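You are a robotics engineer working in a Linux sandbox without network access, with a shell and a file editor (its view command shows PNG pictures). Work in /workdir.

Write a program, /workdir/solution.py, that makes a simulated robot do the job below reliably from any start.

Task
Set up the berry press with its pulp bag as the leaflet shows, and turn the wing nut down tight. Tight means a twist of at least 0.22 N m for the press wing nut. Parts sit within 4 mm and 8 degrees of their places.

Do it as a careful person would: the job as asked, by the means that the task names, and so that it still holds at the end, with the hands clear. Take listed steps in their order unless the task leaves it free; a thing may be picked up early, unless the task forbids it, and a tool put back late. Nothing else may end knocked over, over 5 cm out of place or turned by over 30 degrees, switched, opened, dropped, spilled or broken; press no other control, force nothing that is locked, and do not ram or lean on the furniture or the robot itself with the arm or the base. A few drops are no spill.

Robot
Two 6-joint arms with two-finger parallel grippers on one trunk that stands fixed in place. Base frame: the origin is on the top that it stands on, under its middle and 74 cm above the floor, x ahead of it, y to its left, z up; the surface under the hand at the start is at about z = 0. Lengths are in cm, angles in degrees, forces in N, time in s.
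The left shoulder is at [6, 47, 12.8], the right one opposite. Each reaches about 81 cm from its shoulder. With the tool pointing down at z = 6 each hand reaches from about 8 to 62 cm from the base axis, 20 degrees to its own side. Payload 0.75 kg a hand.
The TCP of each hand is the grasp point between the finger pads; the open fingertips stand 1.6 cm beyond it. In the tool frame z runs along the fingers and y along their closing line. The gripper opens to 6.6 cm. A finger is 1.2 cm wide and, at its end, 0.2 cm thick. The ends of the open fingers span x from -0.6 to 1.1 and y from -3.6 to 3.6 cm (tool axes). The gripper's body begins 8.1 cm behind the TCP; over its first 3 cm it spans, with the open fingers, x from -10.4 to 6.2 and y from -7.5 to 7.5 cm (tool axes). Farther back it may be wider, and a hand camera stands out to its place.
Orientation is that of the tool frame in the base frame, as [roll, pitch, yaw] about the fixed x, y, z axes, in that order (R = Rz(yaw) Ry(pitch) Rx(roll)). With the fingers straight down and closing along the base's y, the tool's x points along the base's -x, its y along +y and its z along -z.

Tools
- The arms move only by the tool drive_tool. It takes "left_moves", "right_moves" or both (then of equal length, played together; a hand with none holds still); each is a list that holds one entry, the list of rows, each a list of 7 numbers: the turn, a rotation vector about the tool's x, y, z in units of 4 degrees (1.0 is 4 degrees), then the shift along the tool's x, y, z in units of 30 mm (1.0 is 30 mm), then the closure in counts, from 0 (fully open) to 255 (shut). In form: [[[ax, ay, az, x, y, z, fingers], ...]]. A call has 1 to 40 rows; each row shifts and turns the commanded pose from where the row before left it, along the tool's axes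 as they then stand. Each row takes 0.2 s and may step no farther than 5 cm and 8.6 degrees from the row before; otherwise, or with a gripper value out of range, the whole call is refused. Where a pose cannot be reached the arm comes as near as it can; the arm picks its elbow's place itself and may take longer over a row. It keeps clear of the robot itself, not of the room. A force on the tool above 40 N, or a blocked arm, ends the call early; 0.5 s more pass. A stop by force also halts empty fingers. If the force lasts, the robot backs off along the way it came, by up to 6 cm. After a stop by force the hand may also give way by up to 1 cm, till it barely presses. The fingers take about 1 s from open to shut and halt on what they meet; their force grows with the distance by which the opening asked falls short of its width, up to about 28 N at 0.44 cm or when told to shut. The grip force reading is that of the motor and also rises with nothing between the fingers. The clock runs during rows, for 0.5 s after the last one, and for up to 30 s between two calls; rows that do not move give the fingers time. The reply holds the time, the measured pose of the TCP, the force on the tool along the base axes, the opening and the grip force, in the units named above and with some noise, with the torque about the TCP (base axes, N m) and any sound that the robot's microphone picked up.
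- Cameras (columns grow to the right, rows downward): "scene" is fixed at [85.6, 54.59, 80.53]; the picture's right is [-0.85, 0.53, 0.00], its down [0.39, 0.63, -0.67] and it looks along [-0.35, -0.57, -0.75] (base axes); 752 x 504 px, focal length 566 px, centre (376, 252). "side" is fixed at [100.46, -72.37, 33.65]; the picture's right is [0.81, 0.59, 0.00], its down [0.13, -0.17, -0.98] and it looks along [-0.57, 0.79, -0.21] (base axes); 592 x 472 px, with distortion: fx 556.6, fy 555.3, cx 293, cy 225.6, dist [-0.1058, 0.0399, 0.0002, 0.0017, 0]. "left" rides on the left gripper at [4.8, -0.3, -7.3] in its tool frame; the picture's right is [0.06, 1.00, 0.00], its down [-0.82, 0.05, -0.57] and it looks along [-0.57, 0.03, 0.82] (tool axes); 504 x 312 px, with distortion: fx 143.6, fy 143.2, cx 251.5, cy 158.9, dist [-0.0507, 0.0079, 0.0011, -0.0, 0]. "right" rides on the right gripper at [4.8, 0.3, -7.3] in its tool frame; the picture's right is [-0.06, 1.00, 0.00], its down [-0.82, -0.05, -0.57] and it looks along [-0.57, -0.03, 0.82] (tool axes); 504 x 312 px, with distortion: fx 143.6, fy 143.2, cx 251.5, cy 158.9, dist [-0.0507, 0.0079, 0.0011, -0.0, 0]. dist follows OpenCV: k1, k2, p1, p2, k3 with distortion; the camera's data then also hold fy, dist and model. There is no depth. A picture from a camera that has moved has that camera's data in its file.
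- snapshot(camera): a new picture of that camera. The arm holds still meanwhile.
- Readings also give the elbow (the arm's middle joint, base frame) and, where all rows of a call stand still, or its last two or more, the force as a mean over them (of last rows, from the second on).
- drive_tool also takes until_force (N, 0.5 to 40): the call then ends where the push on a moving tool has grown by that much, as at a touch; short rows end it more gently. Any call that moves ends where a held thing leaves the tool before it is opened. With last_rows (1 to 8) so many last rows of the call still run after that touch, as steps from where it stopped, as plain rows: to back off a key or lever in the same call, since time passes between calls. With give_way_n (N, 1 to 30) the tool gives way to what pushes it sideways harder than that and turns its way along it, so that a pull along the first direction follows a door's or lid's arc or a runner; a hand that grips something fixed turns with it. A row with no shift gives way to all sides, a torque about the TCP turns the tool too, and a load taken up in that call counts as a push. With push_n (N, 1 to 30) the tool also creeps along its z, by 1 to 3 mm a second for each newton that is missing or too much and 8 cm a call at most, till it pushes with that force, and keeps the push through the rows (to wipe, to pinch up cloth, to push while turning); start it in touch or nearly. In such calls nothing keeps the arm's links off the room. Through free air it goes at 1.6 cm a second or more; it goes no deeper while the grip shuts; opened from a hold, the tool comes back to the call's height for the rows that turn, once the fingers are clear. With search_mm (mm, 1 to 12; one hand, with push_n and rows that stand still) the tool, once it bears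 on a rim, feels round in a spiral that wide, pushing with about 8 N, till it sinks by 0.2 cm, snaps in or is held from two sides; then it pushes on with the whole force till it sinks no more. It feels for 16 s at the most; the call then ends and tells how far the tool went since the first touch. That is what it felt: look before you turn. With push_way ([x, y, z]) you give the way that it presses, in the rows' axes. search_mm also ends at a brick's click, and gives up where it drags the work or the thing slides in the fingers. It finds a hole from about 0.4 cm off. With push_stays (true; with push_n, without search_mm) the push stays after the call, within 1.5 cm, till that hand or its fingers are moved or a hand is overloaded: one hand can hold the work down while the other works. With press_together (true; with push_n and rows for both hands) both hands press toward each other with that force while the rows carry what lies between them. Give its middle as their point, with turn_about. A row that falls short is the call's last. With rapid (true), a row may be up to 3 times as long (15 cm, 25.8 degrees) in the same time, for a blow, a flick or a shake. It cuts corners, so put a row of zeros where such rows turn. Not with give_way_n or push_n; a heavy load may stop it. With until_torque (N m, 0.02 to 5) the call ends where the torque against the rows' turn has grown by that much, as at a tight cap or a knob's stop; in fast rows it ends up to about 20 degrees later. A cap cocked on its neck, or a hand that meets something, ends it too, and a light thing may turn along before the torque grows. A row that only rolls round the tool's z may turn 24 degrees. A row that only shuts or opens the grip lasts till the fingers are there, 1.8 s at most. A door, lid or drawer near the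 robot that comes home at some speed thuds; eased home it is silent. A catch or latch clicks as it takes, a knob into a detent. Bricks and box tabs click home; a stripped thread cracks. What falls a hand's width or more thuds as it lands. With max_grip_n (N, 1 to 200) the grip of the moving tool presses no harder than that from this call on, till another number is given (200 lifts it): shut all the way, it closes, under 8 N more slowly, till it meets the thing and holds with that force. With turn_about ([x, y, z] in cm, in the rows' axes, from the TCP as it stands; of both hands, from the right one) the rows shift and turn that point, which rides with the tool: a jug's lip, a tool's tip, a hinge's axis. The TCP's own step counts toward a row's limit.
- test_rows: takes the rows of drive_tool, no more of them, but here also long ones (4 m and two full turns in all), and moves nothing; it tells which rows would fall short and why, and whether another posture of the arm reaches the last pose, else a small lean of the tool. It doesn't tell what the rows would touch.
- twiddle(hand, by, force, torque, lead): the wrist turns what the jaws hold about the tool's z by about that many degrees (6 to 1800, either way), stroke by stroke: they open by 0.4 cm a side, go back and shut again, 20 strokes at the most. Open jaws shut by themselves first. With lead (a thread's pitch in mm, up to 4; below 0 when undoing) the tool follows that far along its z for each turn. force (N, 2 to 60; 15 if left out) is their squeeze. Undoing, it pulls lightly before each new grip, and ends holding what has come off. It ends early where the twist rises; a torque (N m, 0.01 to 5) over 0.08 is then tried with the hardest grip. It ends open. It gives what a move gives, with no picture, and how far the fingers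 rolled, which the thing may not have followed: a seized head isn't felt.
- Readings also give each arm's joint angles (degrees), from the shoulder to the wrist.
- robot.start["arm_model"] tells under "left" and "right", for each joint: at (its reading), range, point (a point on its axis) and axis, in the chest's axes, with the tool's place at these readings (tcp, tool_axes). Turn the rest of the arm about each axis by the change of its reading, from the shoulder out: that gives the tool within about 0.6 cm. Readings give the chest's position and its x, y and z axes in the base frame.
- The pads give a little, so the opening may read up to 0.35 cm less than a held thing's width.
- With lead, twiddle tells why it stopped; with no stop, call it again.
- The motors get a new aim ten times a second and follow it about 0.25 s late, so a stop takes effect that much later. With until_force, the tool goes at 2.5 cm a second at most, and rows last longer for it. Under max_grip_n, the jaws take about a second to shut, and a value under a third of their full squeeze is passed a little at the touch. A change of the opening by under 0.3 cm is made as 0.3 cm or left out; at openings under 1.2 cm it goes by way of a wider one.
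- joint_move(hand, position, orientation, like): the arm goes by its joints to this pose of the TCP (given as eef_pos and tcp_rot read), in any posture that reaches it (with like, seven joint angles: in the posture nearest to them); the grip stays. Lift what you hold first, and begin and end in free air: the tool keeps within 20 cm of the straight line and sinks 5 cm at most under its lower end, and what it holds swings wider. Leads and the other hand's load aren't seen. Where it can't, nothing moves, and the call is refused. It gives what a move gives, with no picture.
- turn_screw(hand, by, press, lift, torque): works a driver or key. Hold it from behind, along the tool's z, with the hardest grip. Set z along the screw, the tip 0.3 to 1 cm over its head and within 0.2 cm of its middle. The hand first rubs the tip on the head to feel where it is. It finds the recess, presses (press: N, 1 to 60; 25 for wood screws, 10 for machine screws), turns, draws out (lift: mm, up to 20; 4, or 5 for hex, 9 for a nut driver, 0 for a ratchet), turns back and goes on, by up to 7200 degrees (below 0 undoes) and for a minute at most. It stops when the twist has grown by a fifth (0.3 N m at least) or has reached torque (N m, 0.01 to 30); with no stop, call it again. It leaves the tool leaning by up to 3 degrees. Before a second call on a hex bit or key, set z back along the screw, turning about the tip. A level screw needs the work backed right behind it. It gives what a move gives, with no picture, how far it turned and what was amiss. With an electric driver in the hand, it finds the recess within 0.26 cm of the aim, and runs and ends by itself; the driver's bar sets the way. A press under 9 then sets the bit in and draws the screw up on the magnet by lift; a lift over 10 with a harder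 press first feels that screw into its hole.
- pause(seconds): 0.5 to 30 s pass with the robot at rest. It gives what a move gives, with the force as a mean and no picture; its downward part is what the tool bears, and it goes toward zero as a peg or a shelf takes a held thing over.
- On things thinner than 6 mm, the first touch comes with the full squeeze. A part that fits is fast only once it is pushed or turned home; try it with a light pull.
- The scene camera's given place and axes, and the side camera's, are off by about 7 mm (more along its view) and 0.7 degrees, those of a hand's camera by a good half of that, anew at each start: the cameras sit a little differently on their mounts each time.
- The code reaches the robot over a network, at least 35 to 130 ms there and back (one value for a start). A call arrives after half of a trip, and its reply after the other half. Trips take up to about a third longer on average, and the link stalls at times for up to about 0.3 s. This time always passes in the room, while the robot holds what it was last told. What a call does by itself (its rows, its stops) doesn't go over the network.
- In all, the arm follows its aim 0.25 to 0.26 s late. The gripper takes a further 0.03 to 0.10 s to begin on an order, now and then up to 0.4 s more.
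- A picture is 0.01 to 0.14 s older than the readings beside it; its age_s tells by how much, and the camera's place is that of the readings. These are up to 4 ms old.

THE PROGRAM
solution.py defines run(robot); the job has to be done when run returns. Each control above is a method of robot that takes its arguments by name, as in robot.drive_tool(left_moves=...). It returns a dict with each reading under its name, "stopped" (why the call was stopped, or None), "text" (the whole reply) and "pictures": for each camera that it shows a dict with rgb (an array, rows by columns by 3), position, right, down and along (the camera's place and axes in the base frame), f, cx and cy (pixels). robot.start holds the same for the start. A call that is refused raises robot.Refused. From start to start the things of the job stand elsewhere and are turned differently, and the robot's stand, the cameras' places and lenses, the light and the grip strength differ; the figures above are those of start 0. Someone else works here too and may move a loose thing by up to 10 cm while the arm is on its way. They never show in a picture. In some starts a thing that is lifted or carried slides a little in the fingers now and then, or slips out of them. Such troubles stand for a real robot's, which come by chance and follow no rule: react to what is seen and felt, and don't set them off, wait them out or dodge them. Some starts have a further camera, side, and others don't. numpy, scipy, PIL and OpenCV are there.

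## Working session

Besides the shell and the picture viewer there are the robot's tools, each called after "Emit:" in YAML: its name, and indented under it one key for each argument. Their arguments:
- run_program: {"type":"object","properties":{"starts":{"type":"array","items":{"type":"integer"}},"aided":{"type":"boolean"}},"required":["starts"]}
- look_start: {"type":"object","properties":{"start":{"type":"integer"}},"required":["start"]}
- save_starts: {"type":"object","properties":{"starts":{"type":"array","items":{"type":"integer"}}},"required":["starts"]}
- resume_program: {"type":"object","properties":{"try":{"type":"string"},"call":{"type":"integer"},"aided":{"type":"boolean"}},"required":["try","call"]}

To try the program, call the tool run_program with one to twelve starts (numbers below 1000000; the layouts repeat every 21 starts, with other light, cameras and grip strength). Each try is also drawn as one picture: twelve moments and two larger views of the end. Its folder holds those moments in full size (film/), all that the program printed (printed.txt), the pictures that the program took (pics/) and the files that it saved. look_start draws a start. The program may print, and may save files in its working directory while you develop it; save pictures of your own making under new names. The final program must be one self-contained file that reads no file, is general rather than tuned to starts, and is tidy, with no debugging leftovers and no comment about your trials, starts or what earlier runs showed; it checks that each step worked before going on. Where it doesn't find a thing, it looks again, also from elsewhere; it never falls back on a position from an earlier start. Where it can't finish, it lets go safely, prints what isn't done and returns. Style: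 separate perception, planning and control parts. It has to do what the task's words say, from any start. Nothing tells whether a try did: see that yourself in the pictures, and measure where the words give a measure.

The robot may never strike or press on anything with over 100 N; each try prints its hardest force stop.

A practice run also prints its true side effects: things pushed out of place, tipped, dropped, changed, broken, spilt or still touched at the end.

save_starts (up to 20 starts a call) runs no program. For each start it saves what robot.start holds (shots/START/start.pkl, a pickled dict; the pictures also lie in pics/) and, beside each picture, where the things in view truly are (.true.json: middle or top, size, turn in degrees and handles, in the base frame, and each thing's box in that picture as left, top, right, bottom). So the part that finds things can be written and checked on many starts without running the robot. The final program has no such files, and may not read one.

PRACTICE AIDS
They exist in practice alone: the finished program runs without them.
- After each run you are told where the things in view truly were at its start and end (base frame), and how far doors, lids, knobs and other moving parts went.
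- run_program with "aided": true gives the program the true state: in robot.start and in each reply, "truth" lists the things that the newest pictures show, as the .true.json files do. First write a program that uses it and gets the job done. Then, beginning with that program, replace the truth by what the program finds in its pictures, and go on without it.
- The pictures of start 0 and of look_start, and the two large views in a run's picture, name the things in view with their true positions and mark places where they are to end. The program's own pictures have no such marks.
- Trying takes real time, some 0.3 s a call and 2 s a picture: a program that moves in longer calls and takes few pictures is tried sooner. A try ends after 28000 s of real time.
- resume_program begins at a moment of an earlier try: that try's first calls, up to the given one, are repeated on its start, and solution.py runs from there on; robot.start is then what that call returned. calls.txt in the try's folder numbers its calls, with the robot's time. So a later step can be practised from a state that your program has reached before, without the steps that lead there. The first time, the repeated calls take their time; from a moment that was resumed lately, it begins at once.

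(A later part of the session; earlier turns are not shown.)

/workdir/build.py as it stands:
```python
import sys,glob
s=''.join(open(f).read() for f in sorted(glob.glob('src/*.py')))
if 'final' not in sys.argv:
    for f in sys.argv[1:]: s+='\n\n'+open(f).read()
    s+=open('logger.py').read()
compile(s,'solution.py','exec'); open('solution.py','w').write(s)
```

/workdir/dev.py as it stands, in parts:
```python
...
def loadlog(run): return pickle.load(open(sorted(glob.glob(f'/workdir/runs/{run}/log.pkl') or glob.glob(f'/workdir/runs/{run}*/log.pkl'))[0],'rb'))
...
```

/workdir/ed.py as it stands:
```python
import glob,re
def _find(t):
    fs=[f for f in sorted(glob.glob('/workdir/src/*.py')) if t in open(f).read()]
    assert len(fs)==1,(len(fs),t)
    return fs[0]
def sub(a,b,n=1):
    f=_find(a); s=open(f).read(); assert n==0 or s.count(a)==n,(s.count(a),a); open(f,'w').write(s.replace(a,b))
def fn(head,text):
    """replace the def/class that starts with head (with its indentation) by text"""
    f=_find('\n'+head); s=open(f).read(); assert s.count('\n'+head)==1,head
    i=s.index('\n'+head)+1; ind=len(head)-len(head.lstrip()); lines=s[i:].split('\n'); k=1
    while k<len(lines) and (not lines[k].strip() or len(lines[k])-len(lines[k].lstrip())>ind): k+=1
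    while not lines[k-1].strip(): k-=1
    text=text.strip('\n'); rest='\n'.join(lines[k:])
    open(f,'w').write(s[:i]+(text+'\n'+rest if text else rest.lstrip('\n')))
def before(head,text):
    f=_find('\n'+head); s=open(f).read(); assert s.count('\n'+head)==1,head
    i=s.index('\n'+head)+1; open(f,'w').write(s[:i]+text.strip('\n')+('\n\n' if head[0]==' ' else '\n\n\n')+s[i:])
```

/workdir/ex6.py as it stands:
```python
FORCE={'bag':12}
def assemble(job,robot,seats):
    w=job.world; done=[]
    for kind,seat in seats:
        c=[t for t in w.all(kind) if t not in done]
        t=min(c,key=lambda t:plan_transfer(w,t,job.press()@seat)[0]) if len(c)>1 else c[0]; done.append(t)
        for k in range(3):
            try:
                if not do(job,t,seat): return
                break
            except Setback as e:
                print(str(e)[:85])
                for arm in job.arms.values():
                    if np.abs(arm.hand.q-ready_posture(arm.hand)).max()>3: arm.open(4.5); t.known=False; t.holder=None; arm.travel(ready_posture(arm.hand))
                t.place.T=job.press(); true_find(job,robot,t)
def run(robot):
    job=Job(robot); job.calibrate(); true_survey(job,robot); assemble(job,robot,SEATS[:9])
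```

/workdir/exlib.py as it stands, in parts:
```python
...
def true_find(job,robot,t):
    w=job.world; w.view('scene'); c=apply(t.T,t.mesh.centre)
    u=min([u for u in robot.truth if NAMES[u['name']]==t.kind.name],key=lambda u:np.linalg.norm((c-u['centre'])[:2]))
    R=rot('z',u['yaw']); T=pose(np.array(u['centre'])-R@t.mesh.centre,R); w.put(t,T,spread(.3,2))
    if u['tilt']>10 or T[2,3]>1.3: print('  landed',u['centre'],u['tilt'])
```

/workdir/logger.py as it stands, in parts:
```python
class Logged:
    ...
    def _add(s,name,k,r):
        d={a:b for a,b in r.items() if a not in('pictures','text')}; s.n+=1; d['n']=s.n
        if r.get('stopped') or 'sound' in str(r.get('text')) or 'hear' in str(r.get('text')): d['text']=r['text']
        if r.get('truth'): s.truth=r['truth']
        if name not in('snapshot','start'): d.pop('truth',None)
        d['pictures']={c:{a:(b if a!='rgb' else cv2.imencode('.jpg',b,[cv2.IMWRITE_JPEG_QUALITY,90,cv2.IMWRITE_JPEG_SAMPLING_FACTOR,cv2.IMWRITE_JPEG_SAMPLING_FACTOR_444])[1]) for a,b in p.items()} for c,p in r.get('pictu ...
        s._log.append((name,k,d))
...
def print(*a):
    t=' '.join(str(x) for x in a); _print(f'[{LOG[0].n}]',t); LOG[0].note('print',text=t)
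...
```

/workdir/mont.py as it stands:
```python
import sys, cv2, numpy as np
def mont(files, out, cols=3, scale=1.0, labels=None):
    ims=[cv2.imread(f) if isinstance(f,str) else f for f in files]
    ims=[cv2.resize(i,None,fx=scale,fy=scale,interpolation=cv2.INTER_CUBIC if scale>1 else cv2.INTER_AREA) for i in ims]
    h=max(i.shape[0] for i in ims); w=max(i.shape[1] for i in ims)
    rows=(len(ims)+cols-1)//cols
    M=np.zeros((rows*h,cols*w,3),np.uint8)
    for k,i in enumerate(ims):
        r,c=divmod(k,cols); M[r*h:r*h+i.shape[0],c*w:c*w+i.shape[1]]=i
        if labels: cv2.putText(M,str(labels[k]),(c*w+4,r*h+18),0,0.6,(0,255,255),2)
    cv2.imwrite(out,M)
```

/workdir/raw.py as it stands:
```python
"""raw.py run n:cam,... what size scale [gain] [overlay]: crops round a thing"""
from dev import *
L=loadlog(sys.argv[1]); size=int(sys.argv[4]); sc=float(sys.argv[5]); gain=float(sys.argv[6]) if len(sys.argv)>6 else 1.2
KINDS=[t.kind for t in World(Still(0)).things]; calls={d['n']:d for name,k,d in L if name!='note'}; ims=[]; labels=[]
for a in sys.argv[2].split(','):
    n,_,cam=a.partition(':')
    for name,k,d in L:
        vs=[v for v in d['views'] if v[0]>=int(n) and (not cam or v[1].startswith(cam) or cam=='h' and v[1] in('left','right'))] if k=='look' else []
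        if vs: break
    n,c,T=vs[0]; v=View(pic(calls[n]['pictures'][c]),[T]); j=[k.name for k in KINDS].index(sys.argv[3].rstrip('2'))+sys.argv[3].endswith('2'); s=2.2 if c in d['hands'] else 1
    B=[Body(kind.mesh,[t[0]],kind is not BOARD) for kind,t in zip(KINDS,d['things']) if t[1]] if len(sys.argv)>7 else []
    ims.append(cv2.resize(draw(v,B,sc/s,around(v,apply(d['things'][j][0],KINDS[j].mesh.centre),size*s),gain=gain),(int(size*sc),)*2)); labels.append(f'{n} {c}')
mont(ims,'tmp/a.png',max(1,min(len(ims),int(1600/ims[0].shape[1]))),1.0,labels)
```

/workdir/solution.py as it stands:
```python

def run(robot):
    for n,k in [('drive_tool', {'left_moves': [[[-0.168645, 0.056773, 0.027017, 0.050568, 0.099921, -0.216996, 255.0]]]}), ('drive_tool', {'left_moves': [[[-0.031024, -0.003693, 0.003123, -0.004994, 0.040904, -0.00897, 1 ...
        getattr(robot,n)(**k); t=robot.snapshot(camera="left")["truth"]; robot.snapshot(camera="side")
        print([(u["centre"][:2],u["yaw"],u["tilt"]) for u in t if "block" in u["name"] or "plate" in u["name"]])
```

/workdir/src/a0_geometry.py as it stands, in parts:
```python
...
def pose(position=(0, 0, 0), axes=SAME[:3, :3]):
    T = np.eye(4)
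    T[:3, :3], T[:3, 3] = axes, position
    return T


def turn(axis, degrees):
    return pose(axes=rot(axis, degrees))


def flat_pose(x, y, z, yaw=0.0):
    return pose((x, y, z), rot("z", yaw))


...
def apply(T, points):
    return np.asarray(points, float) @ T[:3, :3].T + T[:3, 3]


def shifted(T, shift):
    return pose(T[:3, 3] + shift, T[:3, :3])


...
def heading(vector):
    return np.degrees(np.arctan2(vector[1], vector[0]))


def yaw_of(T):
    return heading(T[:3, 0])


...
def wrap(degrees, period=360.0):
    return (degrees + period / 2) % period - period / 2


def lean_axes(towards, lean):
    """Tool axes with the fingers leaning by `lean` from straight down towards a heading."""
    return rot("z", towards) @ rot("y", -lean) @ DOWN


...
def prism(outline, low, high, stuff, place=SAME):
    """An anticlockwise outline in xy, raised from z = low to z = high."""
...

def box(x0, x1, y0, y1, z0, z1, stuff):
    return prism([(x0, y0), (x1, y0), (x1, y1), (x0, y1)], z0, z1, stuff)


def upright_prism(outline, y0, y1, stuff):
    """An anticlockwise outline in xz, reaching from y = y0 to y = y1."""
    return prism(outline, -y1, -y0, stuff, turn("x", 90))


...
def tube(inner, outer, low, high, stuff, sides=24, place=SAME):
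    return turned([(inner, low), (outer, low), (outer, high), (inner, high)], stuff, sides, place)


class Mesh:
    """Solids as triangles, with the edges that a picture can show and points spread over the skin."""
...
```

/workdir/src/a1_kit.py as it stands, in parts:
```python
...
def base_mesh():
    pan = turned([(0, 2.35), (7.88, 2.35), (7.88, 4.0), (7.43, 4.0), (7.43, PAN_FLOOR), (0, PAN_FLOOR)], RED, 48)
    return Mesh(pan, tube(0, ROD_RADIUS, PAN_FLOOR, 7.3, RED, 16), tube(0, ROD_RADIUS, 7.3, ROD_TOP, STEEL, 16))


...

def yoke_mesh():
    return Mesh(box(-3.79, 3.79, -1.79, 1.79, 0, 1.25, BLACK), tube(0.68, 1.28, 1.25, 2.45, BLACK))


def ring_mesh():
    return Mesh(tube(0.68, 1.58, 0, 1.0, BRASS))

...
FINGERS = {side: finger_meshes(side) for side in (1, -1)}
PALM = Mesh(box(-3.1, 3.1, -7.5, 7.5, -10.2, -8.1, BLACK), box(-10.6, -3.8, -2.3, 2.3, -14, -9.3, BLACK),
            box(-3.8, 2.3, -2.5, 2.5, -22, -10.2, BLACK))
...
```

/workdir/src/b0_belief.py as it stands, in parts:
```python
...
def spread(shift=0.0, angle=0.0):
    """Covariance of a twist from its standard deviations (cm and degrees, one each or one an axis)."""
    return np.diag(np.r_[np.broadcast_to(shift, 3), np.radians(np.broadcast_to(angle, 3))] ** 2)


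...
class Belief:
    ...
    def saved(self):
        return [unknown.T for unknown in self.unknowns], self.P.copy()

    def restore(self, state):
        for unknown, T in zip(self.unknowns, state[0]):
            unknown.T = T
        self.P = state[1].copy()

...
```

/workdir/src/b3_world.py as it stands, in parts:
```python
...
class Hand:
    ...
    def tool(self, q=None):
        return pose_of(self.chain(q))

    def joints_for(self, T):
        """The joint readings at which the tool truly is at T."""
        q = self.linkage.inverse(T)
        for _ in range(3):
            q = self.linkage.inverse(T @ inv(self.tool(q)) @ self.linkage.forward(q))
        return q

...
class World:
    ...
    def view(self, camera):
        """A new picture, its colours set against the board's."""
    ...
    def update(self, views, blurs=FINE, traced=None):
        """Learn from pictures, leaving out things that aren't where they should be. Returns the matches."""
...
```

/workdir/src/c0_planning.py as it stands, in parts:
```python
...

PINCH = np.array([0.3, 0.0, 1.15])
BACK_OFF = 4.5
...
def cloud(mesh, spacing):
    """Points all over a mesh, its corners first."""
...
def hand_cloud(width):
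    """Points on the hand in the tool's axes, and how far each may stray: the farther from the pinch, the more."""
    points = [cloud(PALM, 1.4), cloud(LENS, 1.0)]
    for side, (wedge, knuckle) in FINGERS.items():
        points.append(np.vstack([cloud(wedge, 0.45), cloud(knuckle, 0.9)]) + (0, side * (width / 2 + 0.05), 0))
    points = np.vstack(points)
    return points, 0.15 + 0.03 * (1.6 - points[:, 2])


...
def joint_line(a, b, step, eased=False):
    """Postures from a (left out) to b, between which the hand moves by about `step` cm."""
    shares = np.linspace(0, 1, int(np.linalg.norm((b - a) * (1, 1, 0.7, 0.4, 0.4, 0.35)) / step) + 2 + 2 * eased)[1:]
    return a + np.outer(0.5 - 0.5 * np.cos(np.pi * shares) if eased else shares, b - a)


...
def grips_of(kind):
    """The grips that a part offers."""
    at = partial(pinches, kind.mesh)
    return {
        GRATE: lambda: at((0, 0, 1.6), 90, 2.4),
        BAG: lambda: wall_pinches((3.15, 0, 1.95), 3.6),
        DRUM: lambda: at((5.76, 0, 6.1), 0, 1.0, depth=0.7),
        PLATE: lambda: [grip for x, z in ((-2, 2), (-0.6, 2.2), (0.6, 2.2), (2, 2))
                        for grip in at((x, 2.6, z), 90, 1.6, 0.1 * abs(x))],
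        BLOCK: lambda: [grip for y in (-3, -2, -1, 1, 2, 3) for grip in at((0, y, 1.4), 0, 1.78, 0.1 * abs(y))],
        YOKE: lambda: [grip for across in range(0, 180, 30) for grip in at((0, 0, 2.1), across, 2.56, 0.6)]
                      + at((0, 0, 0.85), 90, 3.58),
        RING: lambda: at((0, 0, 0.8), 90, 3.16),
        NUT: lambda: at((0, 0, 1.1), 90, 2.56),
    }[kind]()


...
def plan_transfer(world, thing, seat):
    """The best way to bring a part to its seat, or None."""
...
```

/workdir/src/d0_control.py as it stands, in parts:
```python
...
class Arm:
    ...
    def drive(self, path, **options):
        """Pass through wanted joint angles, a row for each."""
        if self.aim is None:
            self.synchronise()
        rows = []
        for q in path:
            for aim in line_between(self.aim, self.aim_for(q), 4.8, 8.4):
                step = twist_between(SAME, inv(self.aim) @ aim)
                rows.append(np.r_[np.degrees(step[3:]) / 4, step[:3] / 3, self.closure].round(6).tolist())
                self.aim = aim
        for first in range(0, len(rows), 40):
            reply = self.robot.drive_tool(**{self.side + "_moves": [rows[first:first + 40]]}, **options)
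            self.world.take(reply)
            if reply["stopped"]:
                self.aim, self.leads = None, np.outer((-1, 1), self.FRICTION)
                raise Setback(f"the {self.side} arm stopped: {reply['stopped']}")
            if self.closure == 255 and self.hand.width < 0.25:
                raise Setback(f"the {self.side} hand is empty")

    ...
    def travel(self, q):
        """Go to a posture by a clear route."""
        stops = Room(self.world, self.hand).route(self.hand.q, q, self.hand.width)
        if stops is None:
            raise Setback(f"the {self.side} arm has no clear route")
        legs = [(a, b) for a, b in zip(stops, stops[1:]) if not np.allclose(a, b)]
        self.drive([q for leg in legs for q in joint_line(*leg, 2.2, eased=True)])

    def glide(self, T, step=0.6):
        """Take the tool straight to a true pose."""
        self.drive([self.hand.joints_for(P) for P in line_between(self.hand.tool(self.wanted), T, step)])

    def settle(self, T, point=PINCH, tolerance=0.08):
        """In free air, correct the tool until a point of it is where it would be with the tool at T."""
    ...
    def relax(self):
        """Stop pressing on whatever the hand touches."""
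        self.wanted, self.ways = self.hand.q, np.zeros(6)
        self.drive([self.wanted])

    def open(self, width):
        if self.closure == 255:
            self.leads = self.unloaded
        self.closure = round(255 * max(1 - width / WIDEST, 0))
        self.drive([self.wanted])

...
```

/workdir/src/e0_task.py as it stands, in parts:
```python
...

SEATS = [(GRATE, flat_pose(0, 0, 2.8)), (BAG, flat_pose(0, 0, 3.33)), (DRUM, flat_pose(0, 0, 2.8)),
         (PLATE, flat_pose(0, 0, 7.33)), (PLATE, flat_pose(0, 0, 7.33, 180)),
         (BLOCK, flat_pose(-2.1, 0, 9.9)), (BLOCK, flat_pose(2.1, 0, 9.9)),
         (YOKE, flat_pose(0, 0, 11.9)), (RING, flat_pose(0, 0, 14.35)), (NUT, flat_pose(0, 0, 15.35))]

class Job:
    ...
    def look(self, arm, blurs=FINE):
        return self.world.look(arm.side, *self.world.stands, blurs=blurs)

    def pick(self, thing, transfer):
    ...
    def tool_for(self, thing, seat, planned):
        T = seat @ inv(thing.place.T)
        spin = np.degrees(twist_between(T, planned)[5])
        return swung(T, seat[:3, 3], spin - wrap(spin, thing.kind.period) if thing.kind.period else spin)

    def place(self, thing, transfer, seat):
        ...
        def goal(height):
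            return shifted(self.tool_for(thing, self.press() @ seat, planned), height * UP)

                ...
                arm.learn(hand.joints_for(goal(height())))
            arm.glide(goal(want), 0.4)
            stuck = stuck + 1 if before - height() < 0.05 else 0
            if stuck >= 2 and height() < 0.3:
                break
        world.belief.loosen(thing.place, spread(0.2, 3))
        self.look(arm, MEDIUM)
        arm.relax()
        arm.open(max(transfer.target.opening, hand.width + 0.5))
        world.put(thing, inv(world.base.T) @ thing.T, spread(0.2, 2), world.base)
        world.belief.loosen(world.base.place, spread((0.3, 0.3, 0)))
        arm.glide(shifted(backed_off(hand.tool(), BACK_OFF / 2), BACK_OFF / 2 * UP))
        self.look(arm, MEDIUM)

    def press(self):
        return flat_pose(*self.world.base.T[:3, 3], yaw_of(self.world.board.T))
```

View /workdir/tmp/a.png

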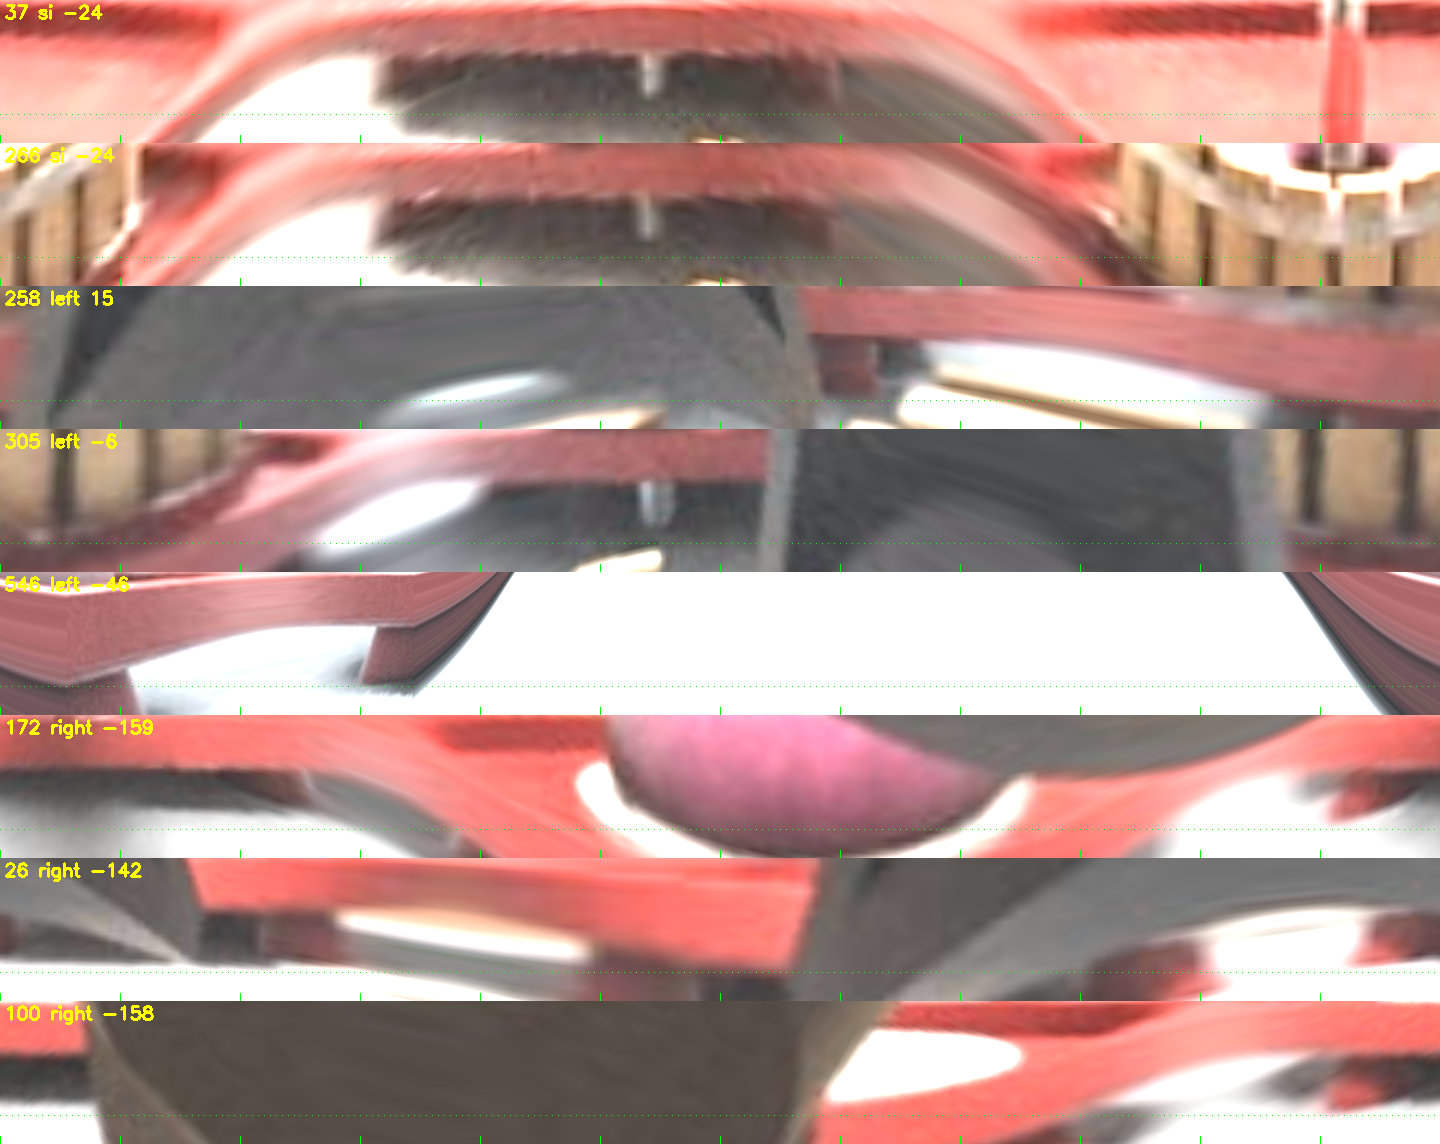

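```bash
cd /workdir && export OMP_NUM_THREADS=1 OPENBLAS_NUM_THREADS=1 && cat > /tmp/e.py <<'EOF'
import sys; sys.path.insert(0,'/workdir')
from ed import *
sub('''    return Mesh(pan, tube(0, ROD_RADIUS, PAN_FLOOR, 7.3, RED, 16), tube(0, ROD_RADIUS, 7.3, ROD_TOP, STEEL, 16))''',
'''    feet = [box(5.8, 7.4, -0.8, 0.8, 0, 2.35, RED, turn("z", yaw)) for yaw in (30, 150, 270)]
    drain = tube(0, 0.24, 0.7, PAN_FLOOR + 0.01, STEEL, 12, turn("z", -16) @ pose((6.75, 0, 0)))
    return Mesh(pan, *feet, drain, tube(0, ROD_RADIUS, PAN_FLOOR, 7.3, RED, 16),
                tube(0, ROD_RADIUS, 7.3, ROD_TOP, STEEL, 16))''')
fn('def box(','''
def box(x0, x1, y0, y1, z0, z1, stuff, place=SAME):
    return prism([(x0, y0), (x1, y0), (x1, y1), (x0, y1)], z0, z1, stuff, place)
''')
fn('def yoke_mesh(','''
def yoke_mesh():
    half = [(3.2, 0.6), (3.2, 0), (3.79, 0), (3.79, 1.28)]
    return Mesh(upright_prism(half + [(-x, z) for x, z in half[::-1]], -1.79, 1.79, BLACK),
                tube(0.68, 1.28, 1.28, 2.48, BLACK))
''')
sub('''        points.append(np.vstack([cloud(wedge, 0.45), cloud(knuckle, 0.9)]) + (0, side * (width / 2 + 0.05), 0))''',
'''        finger = np.vstack([cloud(PAD, 0.3) * (1, side, 1), cloud(wedge, 0.55), cloud(knuckle, 0.9)])
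        points.append(finger + (0, side * (width / 2 + 0.05), 0))''')
sub('PALM = Mesh(','PAD = Mesh(box(-0.6, 0.8, 0, 0.2, 0.6, 1.6, BLACK))\nPALM = Mesh(')
sub('PINCH = np.array([0.3,','PINCH = np.array([0.2,')
sub('at((0, y, 1.4), 0, 1.78, 0.1 * abs(y))','at((0, y, 1.65), 0, 1.78, 0.06 * y * y)')
sub('at((0, 0, 0.85), 90, 3.58)','at((0, 0, 1.0), 90, 3.58)')
sub('at((0, 0, 0.8), 90, 3.16)','at((0, 0, 0.9), 90, 3.16)')
sub('at((0, 0, 2.1), across','at((0, 0, 2.25), across')
sub('''SEATS = [(GRATE, flat_pose(0, 0, 2.8)), (BAG, flat_pose(0, 0, 3.33)), (DRUM, flat_pose(0, 0, 2.8)),
         (PLATE, flat_pose(0, 0, 7.33)), (PLATE, flat_pose(0, 0, 7.33, 180)),
         (BLOCK, flat_pose(-2.1, 0, 9.9)), (BLOCK, flat_pose(2.1, 0, 9.9)),
         (YOKE, flat_pose(0, 0, 11.9)), (RING, flat_pose(0, 0, 14.35)), (NUT, flat_pose(0, 0, 15.35))]''',
'''SEATS = [(GRATE, flat_pose(0, 0, 2.8)), (BAG, flat_pose(0, 0, 3.4)), (DRUM, flat_pose(0, 0, 2.8)),
         (PLATE, flat_pose(0, 0, 7.4)), (PLATE, flat_pose(0, 0, 7.4, 180)),
         (BLOCK, flat_pose(-2.1, 0, 10)), (BLOCK, flat_pose(2.1, 0, 10)),
         (YOKE, flat_pose(0, 0, 11.4)), (RING, flat_pose(0, 0, 13.9)), (NUT, flat_pose(0, 0, 14.9))]''')
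sub('arm.open(max(transfer.target.opening, hand.width + 0.5))','arm.open(hand.width + 0.65)')
EOF
python /tmp/e.py; python raw.py 021_start13 30:si,30:sc,305:h,457:h,546:h,96:right,503:si,596:h base 120 3.3 1.5 o;python t6.py "[2]"
```

```text
2 22s gra 0.6r 54/108 | bag 2.2r 25/60 | dru 0.9r 45/78 | pla 2.1l -18/-96 | pla 2.3l -36/-96 | blo 1.6l -27/-6 | blo 1.2l 18/-6 | yok 0.8l 27/-96 | rin 0.5r 45/96 | nut 0.4l 36/-66 | 
```

View /workdir/tmp/a.png

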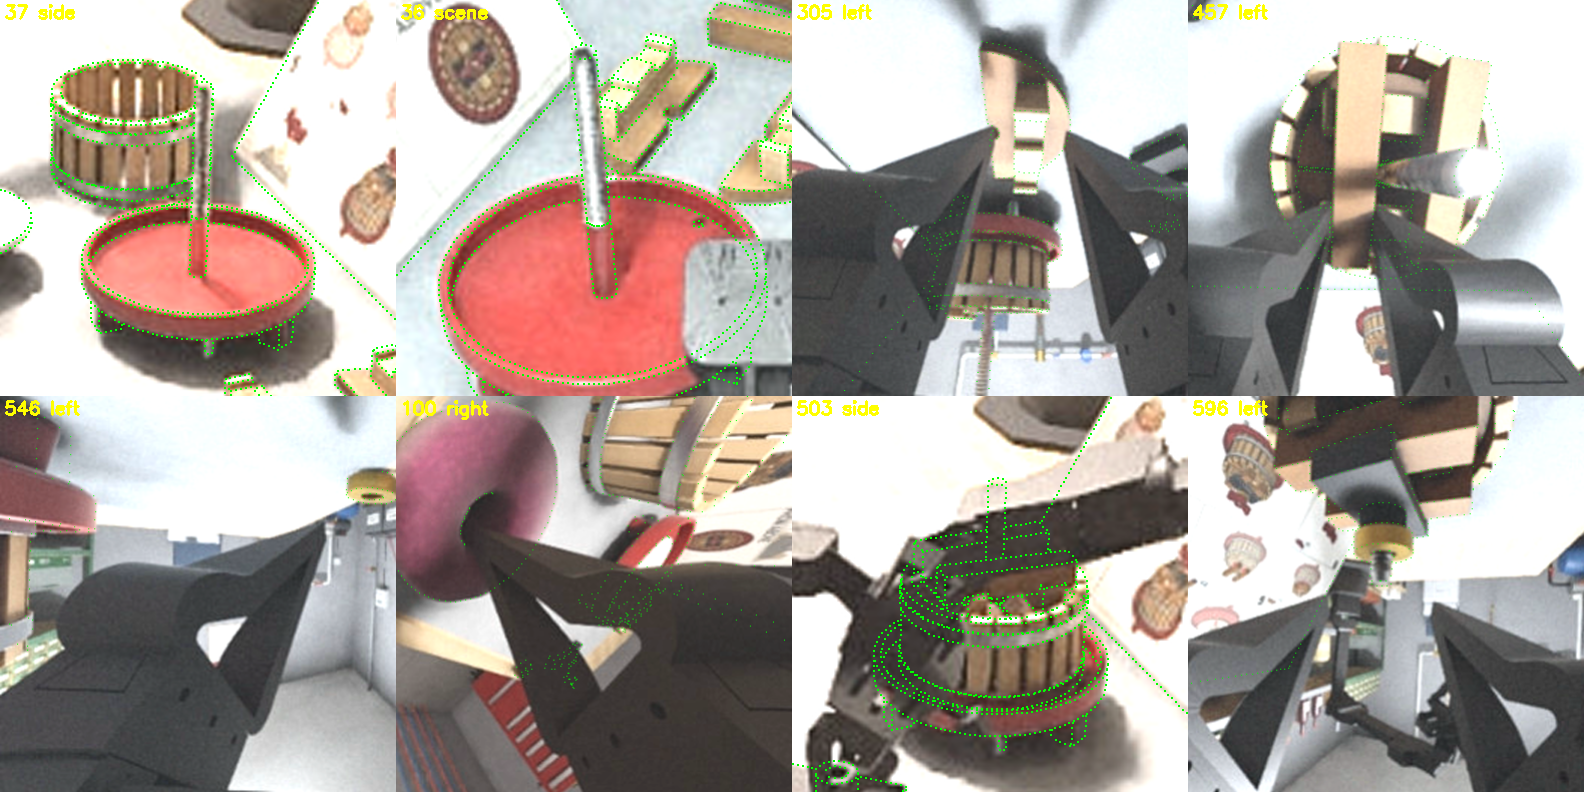

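```bash
cd /workdir && export OMP_NUM_THREADS=1 OPENBLAS_NUM_THREADS=1 && python - <<'EOF'
s=open('exlib.py').read()
s=s.replace("key=lambda u:np.linalg.norm((c-u['centre'])[:2]))","key=lambda u:-sum(np.linalg.norm(apply(o.T,o.mesh.centre)-u['centre']) for o in w.all(t.kind) if o is not t))")
s+='''
def save_state(job,robot):
    import pickle
    w=job.world; H={None:None,w.base:'base',**{h:s for s,h in w.hands.items()}}
    pickle.dump((dict(robot.start),w.belief.saved(),[(H[t.holder],t.known) for t in w.things],w.balance,w.table,{a.side:({k:v for k,v in vars(a).items() if k not in('robot','world','hand')},{k:vars(a.hand)[k] for k in('read','width','q','angles')}) for a in job.arms.values()}),open('state.pkl','wb')); print('saved')
def load_state(robot,run):
    import pickle
    start,b,ts,bal,tab,arms=pickle.load(open(f'/workdir/runs/{run}/state.pkl','rb')); robot.start=start; robot._log.clear(); robot.n=-1; robot._add('start',{},start)
    job=Job(robot); w=job.world; w.belief.restore(b); w.balance,w.table=bal,tab
    for t,(h,k) in zip(w.things,ts): t.holder,t.known={None:None,'base':w.base,**w.hands}[h],k
    for a in job.arms.values(): vars(a).update(arms[a.side][0]); vars(a.hand).update(arms[a.side][1])
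    return job
'''
open('exlib.py','w').write(s)
s=open('ex6.py').read()
s+='''    w=job.world; t=w.all(NUT)[0]; c,tr=plan_transfer(w,t,job.press()@flat_pose(0,0,16,30)); job.pick(t,tr)
    job.arms[tr.hand].travel(tr.hand.joints_for(shifted(tr.target.T@tr.grip.tool,2.5*UP))); job.look(job.arms[tr.hand],MEDIUM); save_state(job,robot)
'''
open('ex6.py','w').write(s)
EOF
python build.py exlib.py ex6.py
```

```text
(no output)
```

Emit:
run_program:
  starts: [2,13]
  aided: true

```text
start 2: the program ran to its end; ended at 667 s after 613 calls; force stops 0; side effects: press nut is still touched; picture: runs/023_start2/film.png
truly, at the start (base frame, cm): berry press base middle [39.8, -0.5, 9.3], turned 84.0 degrees; drain grate middle [51.9, -13.4, 2.2], turned 84.0 degrees; berry pulp bag middle [48.4, -35.5, 2.9], turned -170.0 degrees; slatted press drum middle [34.0, -21.0, 4.4], turned 84.0 degrees; half-round press plate middle [34.6, 17.2, 2.5], turned 84.0 degrees; press block middle [40.7, 25.8, 1.9], turned 86.0 degrees; half-round press plate middle [45.2, 34.6, 2.3], turned -102.0 degrees; press block middle [58.0, 20.3, 1.9], turned 90.0 degrees; press yoke middle [46.8, 17.0, 2.2], turned -101.0 degrees; thrust ring middle [58.7, -1.0, 1.4], turned -81.0 degrees; press wing nut middle [56.2, 33.7, 1.8], turned -76.0 degrees; leaflet middle [18.0, 2.0, 14.2], turned 84.0 degrees; project board middle [34.3, 0.1, 0.5], turned 84.0 degrees
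truly, at the end (base frame, cm): berry press base middle [39.9, -0.3, 9.3], turned 84.0 degrees; berry pulp bag middle [39.9, -0.5, 6.3], turned 1.0 degrees; slatted press drum middle [40.0, -0.3, 7.2], turned -10.0 degrees; half-round press plate middle [42.5, -0.6, 9.9], turned -96.0 degrees; press block middle [39.7, -2.4, 11.9], turned -96.0 degrees; half-round press plate middle [37.5, -0.1, 9.9], turned 84.0 degrees; press block middle [40.1, 1.7, 11.9], turned 84.0 degrees; press yoke middle [39.9, -0.4, 13.6], turned -97.0 degrees; thrust ring middle [40.0, -0.3, 15.4], turned -48.0 degrees; press wing nut middle [40.1, 0.0, 20.8], turned -66.0 degrees; project board middle [34.3, 0.2, 0.5], turned 84.0 degrees; leaflet middle [18.1, 2.0, 14.2], turned 84.0 degrees
[23] grate right cost 0.6 54/108
[89]   at [0.01 0.08 0.03] 0.6
[90] bag right cost 2.2 25/59
[183]   at [-0.31 -0.04  0.07] 0.2
[184] drum right cost 1.2 36/41
[252]   at [ 0.23 -0.08 -0.06] 0.2
[253] plate left cost 1.6 -18/-97
[264] the left arm stopped: stopped in row 5 (left hand): the held thing left the tool; the
[268] plate left cost 1.6 -18/-96
[318]   at [-0.01 -0.11 -0.03] 0.2
[319] plate left cost 2.8 18/-96
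[377]   at [ 0.06  0.02 -0.1 ] 1.5
[378] block left cost 1.6 -27/-6
[428]   at [ 0.1  -0.02 -0.04] 0.2
[430] block left cost 1.2 18/-6
[481]   at [-0.03  0.   -0.06] 0.8
[482] yoke left cost 0.9 27/-96
[536]   at [-0.1   0.02  0.04] 0.4
[537] ring right cost 0.5 45/96
[594]   at [ 0.13 -0.03  0.03] 0.6
[613] saved

start 13: the program ran to its end; ended at 158 s after 153 calls; force stops 0; side effects: none; picture: runs/023_start13/film.png
truly, at the start (base frame, cm): berry press base middle [39.2, -1.1, 9.3], turned 87.0 degrees; drain grate middle [52.1, -13.2, 2.2], turned 87.0 degrees; berry pulp bag middle [50.3, -31.0, 2.9], turned 98.0 degrees; slatted press drum middle [34.7, -21.9, 4.4], turned 87.0 degrees; half-round press plate middle [32.9, 16.3, 2.5], turned 87.0 degrees; press block middle [38.4, 25.2, 1.9], turned 89.0 degrees; half-round press plate middle [43.1, 15.8, 2.5], turned -93.0 degrees; press block middle [38.7, 30.2, 1.9], turned 85.0 degrees; press yoke middle [54.9, 11.5, 2.2], turned 137.0 degrees; thrust ring middle [60.2, 0.2, 1.4], turned -43.0 degrees; press wing nut middle [59.3, 30.7, 2.3], turned -107.0 degrees; leaflet middle [17.3, 0.0, 14.2], turned 87.0 degrees; project board middle [33.7, -0.8, 0.5], turned 87.0 degrees
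truly, at the end (base frame, cm): berry press base middle [39.2, -1.0, 9.3], turned 87.0 degrees; drain grate middle [39.3, -1.0, 5.0], turned 98.0 degrees; berry pulp bag middle [39.3, -0.9, 6.3], turned -117.0 degrees; slatted press drum middle [34.7, -21.9, 4.4], turned 87.0 degrees; half-round press plate middle [32.9, 16.3, 2.5], turned 87.0 degrees; press block middle [38.4, 25.2, 1.9], turned 89.0 degrees; half-round press plate middle [43.1, 15.8, 2.5], turned -93.0 degrees; press block middle [38.7, 30.2, 1.9], turned 85.0 degrees; press yoke middle [54.9, 11.5, 2.2], turned 137.0 degrees; thrust ring middle [60.2, 0.2, 1.4], turned -43.0 degrees; press wing nut middle [59.3, 30.7, 2.3], turned -107.0 degrees; project board middle [33.7, -0.8, 0.5], turned 87.0 degrees; leaflet middle [17.3, 0.0, 14.2], turned 87.0 degrees
[23] grate right cost 0.7 45/111
[92]   at [ 0.04 -0.01  0.07] 0.5
[93] bag right cost 2.3 25/51
[152]   at [ 0.17 -0.04 11.11] 0.6
[153] no plan drum
[153] CRASH AttributeError("'NoneType' object has no attribute 'hand'") ['run:1563', 'run:1517', 'pick:1400']
```

```bash
cd /workdir && export OMP_NUM_THREADS=1 OPENBLAS_NUM_THREADS=1 && cat > ex9.py <<'EOF'
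def run(robot):
    job=load_state(robot,'023_start2'); w=job.world; nut=w.all(NUT)[0]; hand=nut.holder; arm=job.arms[hand]
    def T_():
        w.view('scene'); o=''
        for u in robot.truth:
            if 'nut' in u['name'] or 'base' in u['name']: o+=f" {u['centre']} {u['yaw']:.0f} {u['tilt']}"
        return o
    def M(): d=[d for n,k,d in robot._log if n=='drive_tool'][-1]; return f"M {d['left_moment'][2]} F {d['left_force'][2]} lag {(arm.wanted-hand.q)[5]:.1f}"
    planned=hand.tool(); goal=lambda z: job.tool_for(nut,job.press()@flat_pose(0,0,z,30),planned)
    arm.settle(goal(17.5),nut.place.T[:3,3],.1); job.look(arm); arm.settle(goal(17.1),nut.place.T[:3,3],.05)
    z=17.1
    while z>nut.T[2,3]-.9-.6 and z>14:
        z-=.3; arm.glide(goal(z),.2)
    print('down',nut.T[2,3]-.9,M(),T_())
    arm.relax(); arm.open(3.4); w.put(nut,inv(w.base.T)@nut.T,spread(.2,3),w.base); arm.glide(shifted(hand.tool(),3.5*UP)); print('free',T_())
    arm.open(4.2); c=w.base.T[:3,3]; towards=heading(c-hand.linkage.shoulder)
    fork=lambda z,a: pose(c+z*UP,lean_axes(towards,17)@rot('z',a))@pose((-.18,0,0))
    for stroke in range(9):
        job.look(arm,MEDIUM); z=nut.T[2,3]-.9+2.2; a0=wrap(towards-yaw_of(nut.T)+70,180)-70; a1=min(a0+235,160)
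        print('est',nut.T[:3,3],round(yaw_of(nut.T)),round(a0),T_())
        arm.drive(joint_line(hand.q,hand.joints_for(fork(z+3,a0)),2,True)); arm.settle(fork(z+3,a0),tolerance=.15); arm.glide(fork(z,a0)); arm.settle(fork(z,a0),tolerance=.15)
        a=a0; o=''
        while a<a1:
            arm.drive([hand.joints_for(fork(z,a+k)) for k in (2,4,6)]); a+=6; lag=(arm.wanted-hand.q)[5]; d=[d for n,k,d in robot._log if n=='drive_tool'][-1]; o+=f" {lag:.1f}/{-np.dot(d['left_moment'],hand.read[:3,2])*100:.0f}"
            if lag>1.5: break
        if stroke<1 or lag>1.5: print(o,T_())
        arm.glide(fork(z,a-12)); arm.glide(fork(z+3,a-12))
        w.put(nut,inv(w.base.T)@flat_pose(*c[:2],nut.T[2,3]-.15,towards-a+58),spread((.05,.05,.15),(1,1,12)),w.base)
        if lag>1.5: break
    job.look(arm,MEDIUM); print('end',nut.T[:3,3],T_())
EOF
python build.py exlib.py ex9.py
```

```text
(no output)
```

Emit:
resume_program:
  try: "023_start2"
  call: 613
  aided: true

```text
start 2: the program ran to its end; ended at 1113 s after 369 calls; force stops 0; side effects: none; picture: runs/024_start2/film.png
truly, at the start (base frame, cm): berry press base middle [39.8, -0.5, 9.3], turned 84.0 degrees; drain grate middle [51.9, -13.4, 2.2], turned 84.0 degrees; berry pulp bag middle [48.4, -35.5, 2.9], turned -170.0 degrees; slatted press drum middle [34.0, -21.0, 4.4], turned 84.0 degrees; half-round press plate middle [34.6, 17.2, 2.5], turned 84.0 degrees; press block middle [40.7, 25.8, 1.9], turned 86.0 degrees; half-round press plate middle [45.2, 34.6, 2.3], turned -102.0 degrees; press block middle [58.0, 20.3, 1.9], turned 90.0 degrees; press yoke middle [46.8, 17.0, 2.2], turned -101.0 degrees; thrust ring middle [58.7, -1.0, 1.4], turned -81.0 degrees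; press wing nut middle [56.2, 33.7, 1.8], turned -76.0 degrees; leaflet middle [18.0, 2.0, 14.2], turned 84.0 degrees; project board middle [34.3, 0.1, 0.5], turned 84.0 degrees
truly, at the end (base frame, cm): berry press base middle [39.9, -0.3, 9.3], turned 84.0 degrees; berry pulp bag middle [39.9, -0.5, 6.3], turned 1.0 degrees; slatted press drum middle [40.1, -0.3, 7.2], turned -11.0 degrees; half-round press plate middle [42.5, -0.6, 9.9], turned -96.0 degrees; press block middle [39.8, -2.4, 11.9], turned -96.0 degrees; half-round press plate middle [37.5, -0.1, 9.9], turned 84.0 degrees; press block middle [40.1, 1.7, 11.9], turned 84.0 degrees; press yoke middle [39.9, -0.4, 13.6], turned -97.0 degrees; thrust ring middle [39.9, -0.4, 15.4], turned -48.0 degrees; press wing nut middle [39.9, -0.3, 17.7], turned -172.0 degrees; project board middle [34.3, 0.1, 0.5], turned 84.0 degrees; leaflet middle [18.1, 2.0, 14.2], turned 84.0 degrees
[20] down 15.98987576098166 M 0.04 F 12.1 lag 0.0  [39.9, -0.3, 9.3] 84 0 [39.9, -0.3, 18.3] -67 0
[24] free  [39.9, -0.3, 9.3] 84 0 [39.9, -0.3, 18.3] -67 0
[29] est [39.74 -0.28 16.85] -67 13  [39.9, -0.3, 9.3] 84 0 [39.9, -0.3, 18.3] -67 0
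[58]  -0.1/13 -0.3/13 -0.1/16 -0.1/19 -0.1/15 -0.1/14 -0.0/15 0.1/12 -0.4/13 0.0/16 -0.1/13 -0.1/18 -0.2/16 -0.0/21 -0.1/15 0.0/20 -0.1/11 0.1/18 0.1/20 -0.1/14 0.1/17 -0.0/16 -0.0/17 -0.0/14 -0.0/14  [39.9, -0.3, 9.3] 84 0 [39.9, -0.3, 18.2] -168 0
[64] est [39.76 -0.25 16.81] -168 -67  [39.9, -0.3, 9.3] 84 0 [39.9, -0.3, 18.2] -168 0
[111] est [39.75 -0.26 16.74] -167 -67  [39.9, -0.3, 9.3] 84 0 [39.9, -0.3, 18.2] 13 0
[158] est [39.75 -0.25 16.65] -166 -69  [39.9, -0.3, 9.3] 84 0 [39.9, -0.3, 18.1] -166 0
[206] est [39.75 -0.25 16.57] -168 -66  [39.9, -0.3, 9.3] 84 0 [39.9, -0.3, 18.0] 12 0
[256] est [39.75 -0.24 16.48] -168 -67  [39.9, -0.3, 9.3] 84 0 [39.9, -0.3, 17.9] -168 0
[305] est [39.74 -0.24 16.41] -165 -69  [39.9, -0.3, 9.3] 84 0 [39.9, -0.3, 17.8] 14 0
[362] est [39.75 -0.23 16.31] -173 -62  [39.9, -0.3, 9.3] 84 0 [39.9, -0.3, 17.7] -172 0
[369] CRASH Setback('the left hand is blocked') ['run:1574', 'run:1520', 'settle:1351']
```

```bash
cd /workdir && export OMP_NUM_THREADS=1 OPENBLAS_NUM_THREADS=1 && python tl.py 024_start2 305 369 | cut -c1-130 | awk 'NR<18 || NR>52 || NR%6==0'; python show.py 024_start2 360:sc,360:si,360:h 1.8 260
```

```text
305 # est [39.74 -0.24 16.41] -165 -69  [39.9, -0.3, 9.3] 84 0 [39.9, -0.3, 17.8] 14 0
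307 l [39.81 -0.58 20.52] lag [-0.17 -0.01 -0.02] F [0 1 2] w 4.18
308 l [39.79 -0.5  20.37] lag [-0.16  0.06 -0.16] F [-12  15  -7] w 4.18
309 l [39.79 -0.5  20.32] lag [-0.16  0.06 -0.21] F [-12  15  -7] w 4.18
310 l [39.96 -0.7  20.37] lag [ 0.   -0.14 -0.16] F [ 3 -6  3] w 4.18
311 l [39.8  -0.41 17.39] lag [-0.16  0.15 -0.13] F [ 12 -17   4] w 4.18
312 l [39.92 -0.4  17.27] lag [-0.04  0.16 -0.26] F [-9 13 -3] w 4.18
313 l [39.88 -0.43 17.21] lag [-0.08  0.13 -0.32] F [-10  12  -4] w 4.18
314 l [39.88 -0.43 17.21] lag [-0.08  0.13 -0.32] F [-10  12  -4] w 4.18
315 l [39.9  -0.45 17.21] lag [-0.06  0.11 -0.32] F [-6 11 -2] w 4.18
316 l [39.9  -0.53 17.04] lag [-0.05  0.03 -0.49] F [-10  13  -6] w 4.18
317 l [39.93 -0.61 17.18] lag [-0.02 -0.05 -0.35] F [ 11 -16   5] w 4.18
318 l [39.83 -0.49 17.18] lag [-0.12  0.07 -0.35] F [-4  3 -3] w 4.18
319 l [39.88 -0.59 17.2 ] lag [-0.08 -0.03 -0.32] F [-8 10 -3] w 4.18
320 l [40.   -0.61 16.98] lag [ 0.04 -0.06 -0.55] F [-3  3 -2] w 4.18
321 l [39.99 -0.48 16.96] lag [ 0.04  0.07 -0.56] F [-7 10 -4] w 4.18
322 l [39.99 -0.43 17.04] lag [ 0.03  0.12 -0.49] F [-11  14  -5] w 4.18
323 l [40.02 -0.4  17.08] lag [ 0.06  0.15 -0.44] F [-11  14  -4] w 4.18
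329 l [40.13 -0.63 17.12] lag [ 0.17 -0.09 -0.41] F [ 8 -8  6] w 4.2
335 l [39.6  -0.34 16.9 ] lag [-0.37  0.19 -0.63] F [ 1  0 -5] w 4.2
341 l [39.83 -0.25 17.18] lag [-0.15  0.29 -0.35] F [ 0  0 -3] w 4.2
347 l [39.87 -0.49 17.36] lag [-0.12  0.06 -0.18] F [  8 -13   4] w 4.2
353 l [39.96 -0.41 17.57] lag [-0.04  0.15  0.04] F [  9 -14   5] w 4.2
358 l [40.03 -0.23 20.07] lag [ 0.03  0.34 -0.47] F [-10  15  -7] w 4.18
361 LOOK ['left', 'scene', 'side'] 
362 # est [39.75 -0.23 16.31] -173 -62  [39.9, -0.3, 9.3] 84 0 [39.9, -0.3, 17.7] -172 0
364 l [39.86 -0.32 20.01] lag [-0.12  0.24 -0.42] F [-11  15  -8] w 4.18
365 l [39.92 -0.45 20.06] lag [-0.04  0.11 -0.36] F [-3  2  1] w 4.18
366 l [39.86 -0.42 19.81] lag [-0.1   0.14 -0.61] F [-13  15  -6] w 4.18
367 l [39.89 -0.44 19.31] lag [-0.07  0.12 -1.12] F [-6  8 -5] w 4.18
368 l [39.84 -0.45 19.35] lag [-0.12  0.11 -1.08] F [-7  9 -4] w 4.18
369 l [39.77 -0.34 18.47] lag [-0.07  0.12 -0.87] F [ 13 -16   5] w 4.18
369 # CRASH Setback('the left hand is blocked') ['run:1574', 'run:1520', 'settle:1351']
```

View /workdir/tmp/a.png

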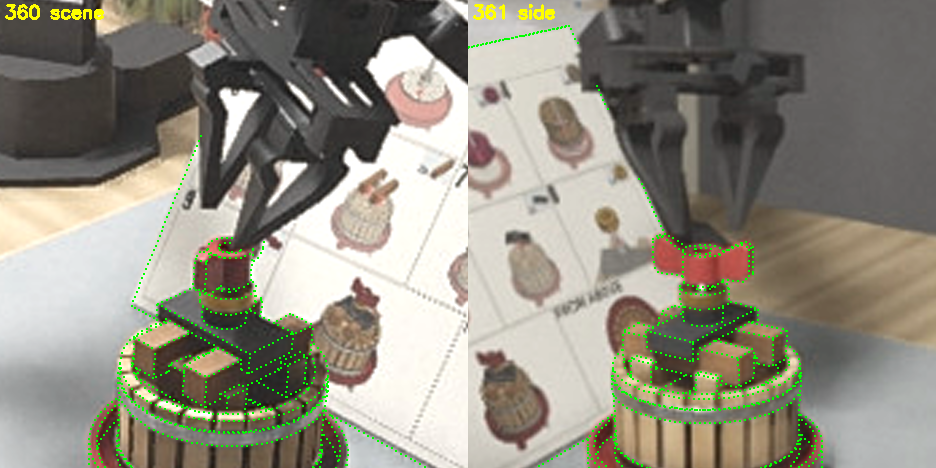

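```bash
cd /workdir && export OMP_NUM_THREADS=1 OPENBLAS_NUM_THREADS=1 && python - <<'EOF'
from dev import *
L=loadlog('024_start2')
for n,k,d in L:
    if n=='drive_tool': last=d
    if k=='drive' and d['n'] in (32,36,66,160,260,307,311,316,322,364,365,366,367,368,369): print(d['n'],last['left_joint angles'],d['leads'].mean(0),(d['leads'][1]-d['leads'][0])/2)
print([ (r) for r in L[0][2]['arm_model']['left']['range']])
EOF
```

```text
32 [53.9, 37.1, 0.0, 42.8, 1.7, 81.9, -11.0] [ 0.05 -0.33  0.08 -0.07  0.36  0.09] [0.31 0.68 0.42 0.11 0.09 0.33]
36 [54.0, 36.7, 0.0, 43.9, 2.0, 81.4, -35.0] [ 0.05 -0.33  0.08 -0.07  0.36  0.09] [0.31 0.68 0.42 0.11 0.09 0.33]
66 [53.5, 39.4, 0.0, 32.7, 2.2, 89.4, 67.7] [ 0.05 -0.33  0.08 -0.07  0.36  0.09] [0.31 0.68 0.42 0.11 0.09 0.33]
160 [53.5, 38.7, 0.0, 34.6, 2.3, 88.0, 69.6] [ 0.05 -0.33  0.08 -0.07  0.36  0.09] [0.31 0.68 0.42 0.11 0.09 0.33]
260 [53.5, 38.8, 0.0, 35.3, 2.4, 87.4, 68.1] [ 0.02  0.48 -1.5   0.01  1.43 -0.05] [0.31 0.95 0.67 0.12 0.21 0.41]
307 [53.6, 38.6, 0.0, 35.5, 2.5, 87.6, 70.1] [ 0.02  0.48 -1.5   0.01  1.43 -0.05] [0.31 0.95 0.67 0.12 0.21 0.41]
311 [53.6, 36.0, 0.0, 46.0, 2.3, 80.0, 69.8] [ 0.07  0.66 -1.5   0.09  1.46 -0.04] [0.31 1.01 0.67 0.12 0.19 0.42]
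316 [53.6, 36.7, 0.0, 45.4, 2.3, 80.2, 70.2] [ 0.1   0.88 -1.5  -0.04  1.5  -0.16] [0.31 1.01 0.67 0.14 0.21 0.4 ]
322 [53.6, 37.1, 0.0, 44.6, 2.1, 80.7, 40.4] [ 0.1   0.84 -1.5  -0.03  1.5  -0.17] [0.31 0.98 0.67 0.13 0.21 0.4 ]
364 [53.5, 38.7, 0.0, 36.0, 2.1, 87.8, 63.2] [ 0.1   0.84 -1.5  -0.03  1.5  -0.17] [0.31 0.98 0.67 0.13 0.21 0.4 ]
365 [53.5, 38.7, 0.0, 35.9, 2.2, 87.5, 63.2] [ 0.1   0.95 -1.5  -0.05  1.5  -0.16] [0.31 1.01 0.67 0.12 0.21 0.4 ]
366 [53.5, 39.0, 0.0, 35.8, 2.3, 87.8, 63.2] [ 0.1   1.04 -1.5  -0.06  1.5  -0.13] [0.31 1.01 0.67 0.12 0.21 0.39]
367 [53.5, 39.0, 0.0, 36.7, 2.3, 87.2, 62.8] [ 0.09  1.06 -1.5  -0.05  1.5  -0.1 ] [0.3  1.01 0.67 0.12 0.21 0.39]
368 [53.5, 39.0, 0.0, 36.6, 2.4, 87.3, 62.8] [ 0.09  1.07 -1.5  -0.04  1.5  -0.15] [0.3  1.01 0.67 0.12 0.21 0.37]
369 [53.5, 39.1, 0.0, 38.0, 2.3, 86.7, 62.8] [ 0.1   0.84 -1.5  -0.03  1.5  -0.17] [0.31 0.98 0.67 0.13 0.21 0.4 ]
[[-175.0, 175.0], [-104.0, 70.0], [0.0, 0.0], [2.0, 178.0], [-175.0, 175.0], [-105.0, 126.0], [-175.0, 175.0]]
```

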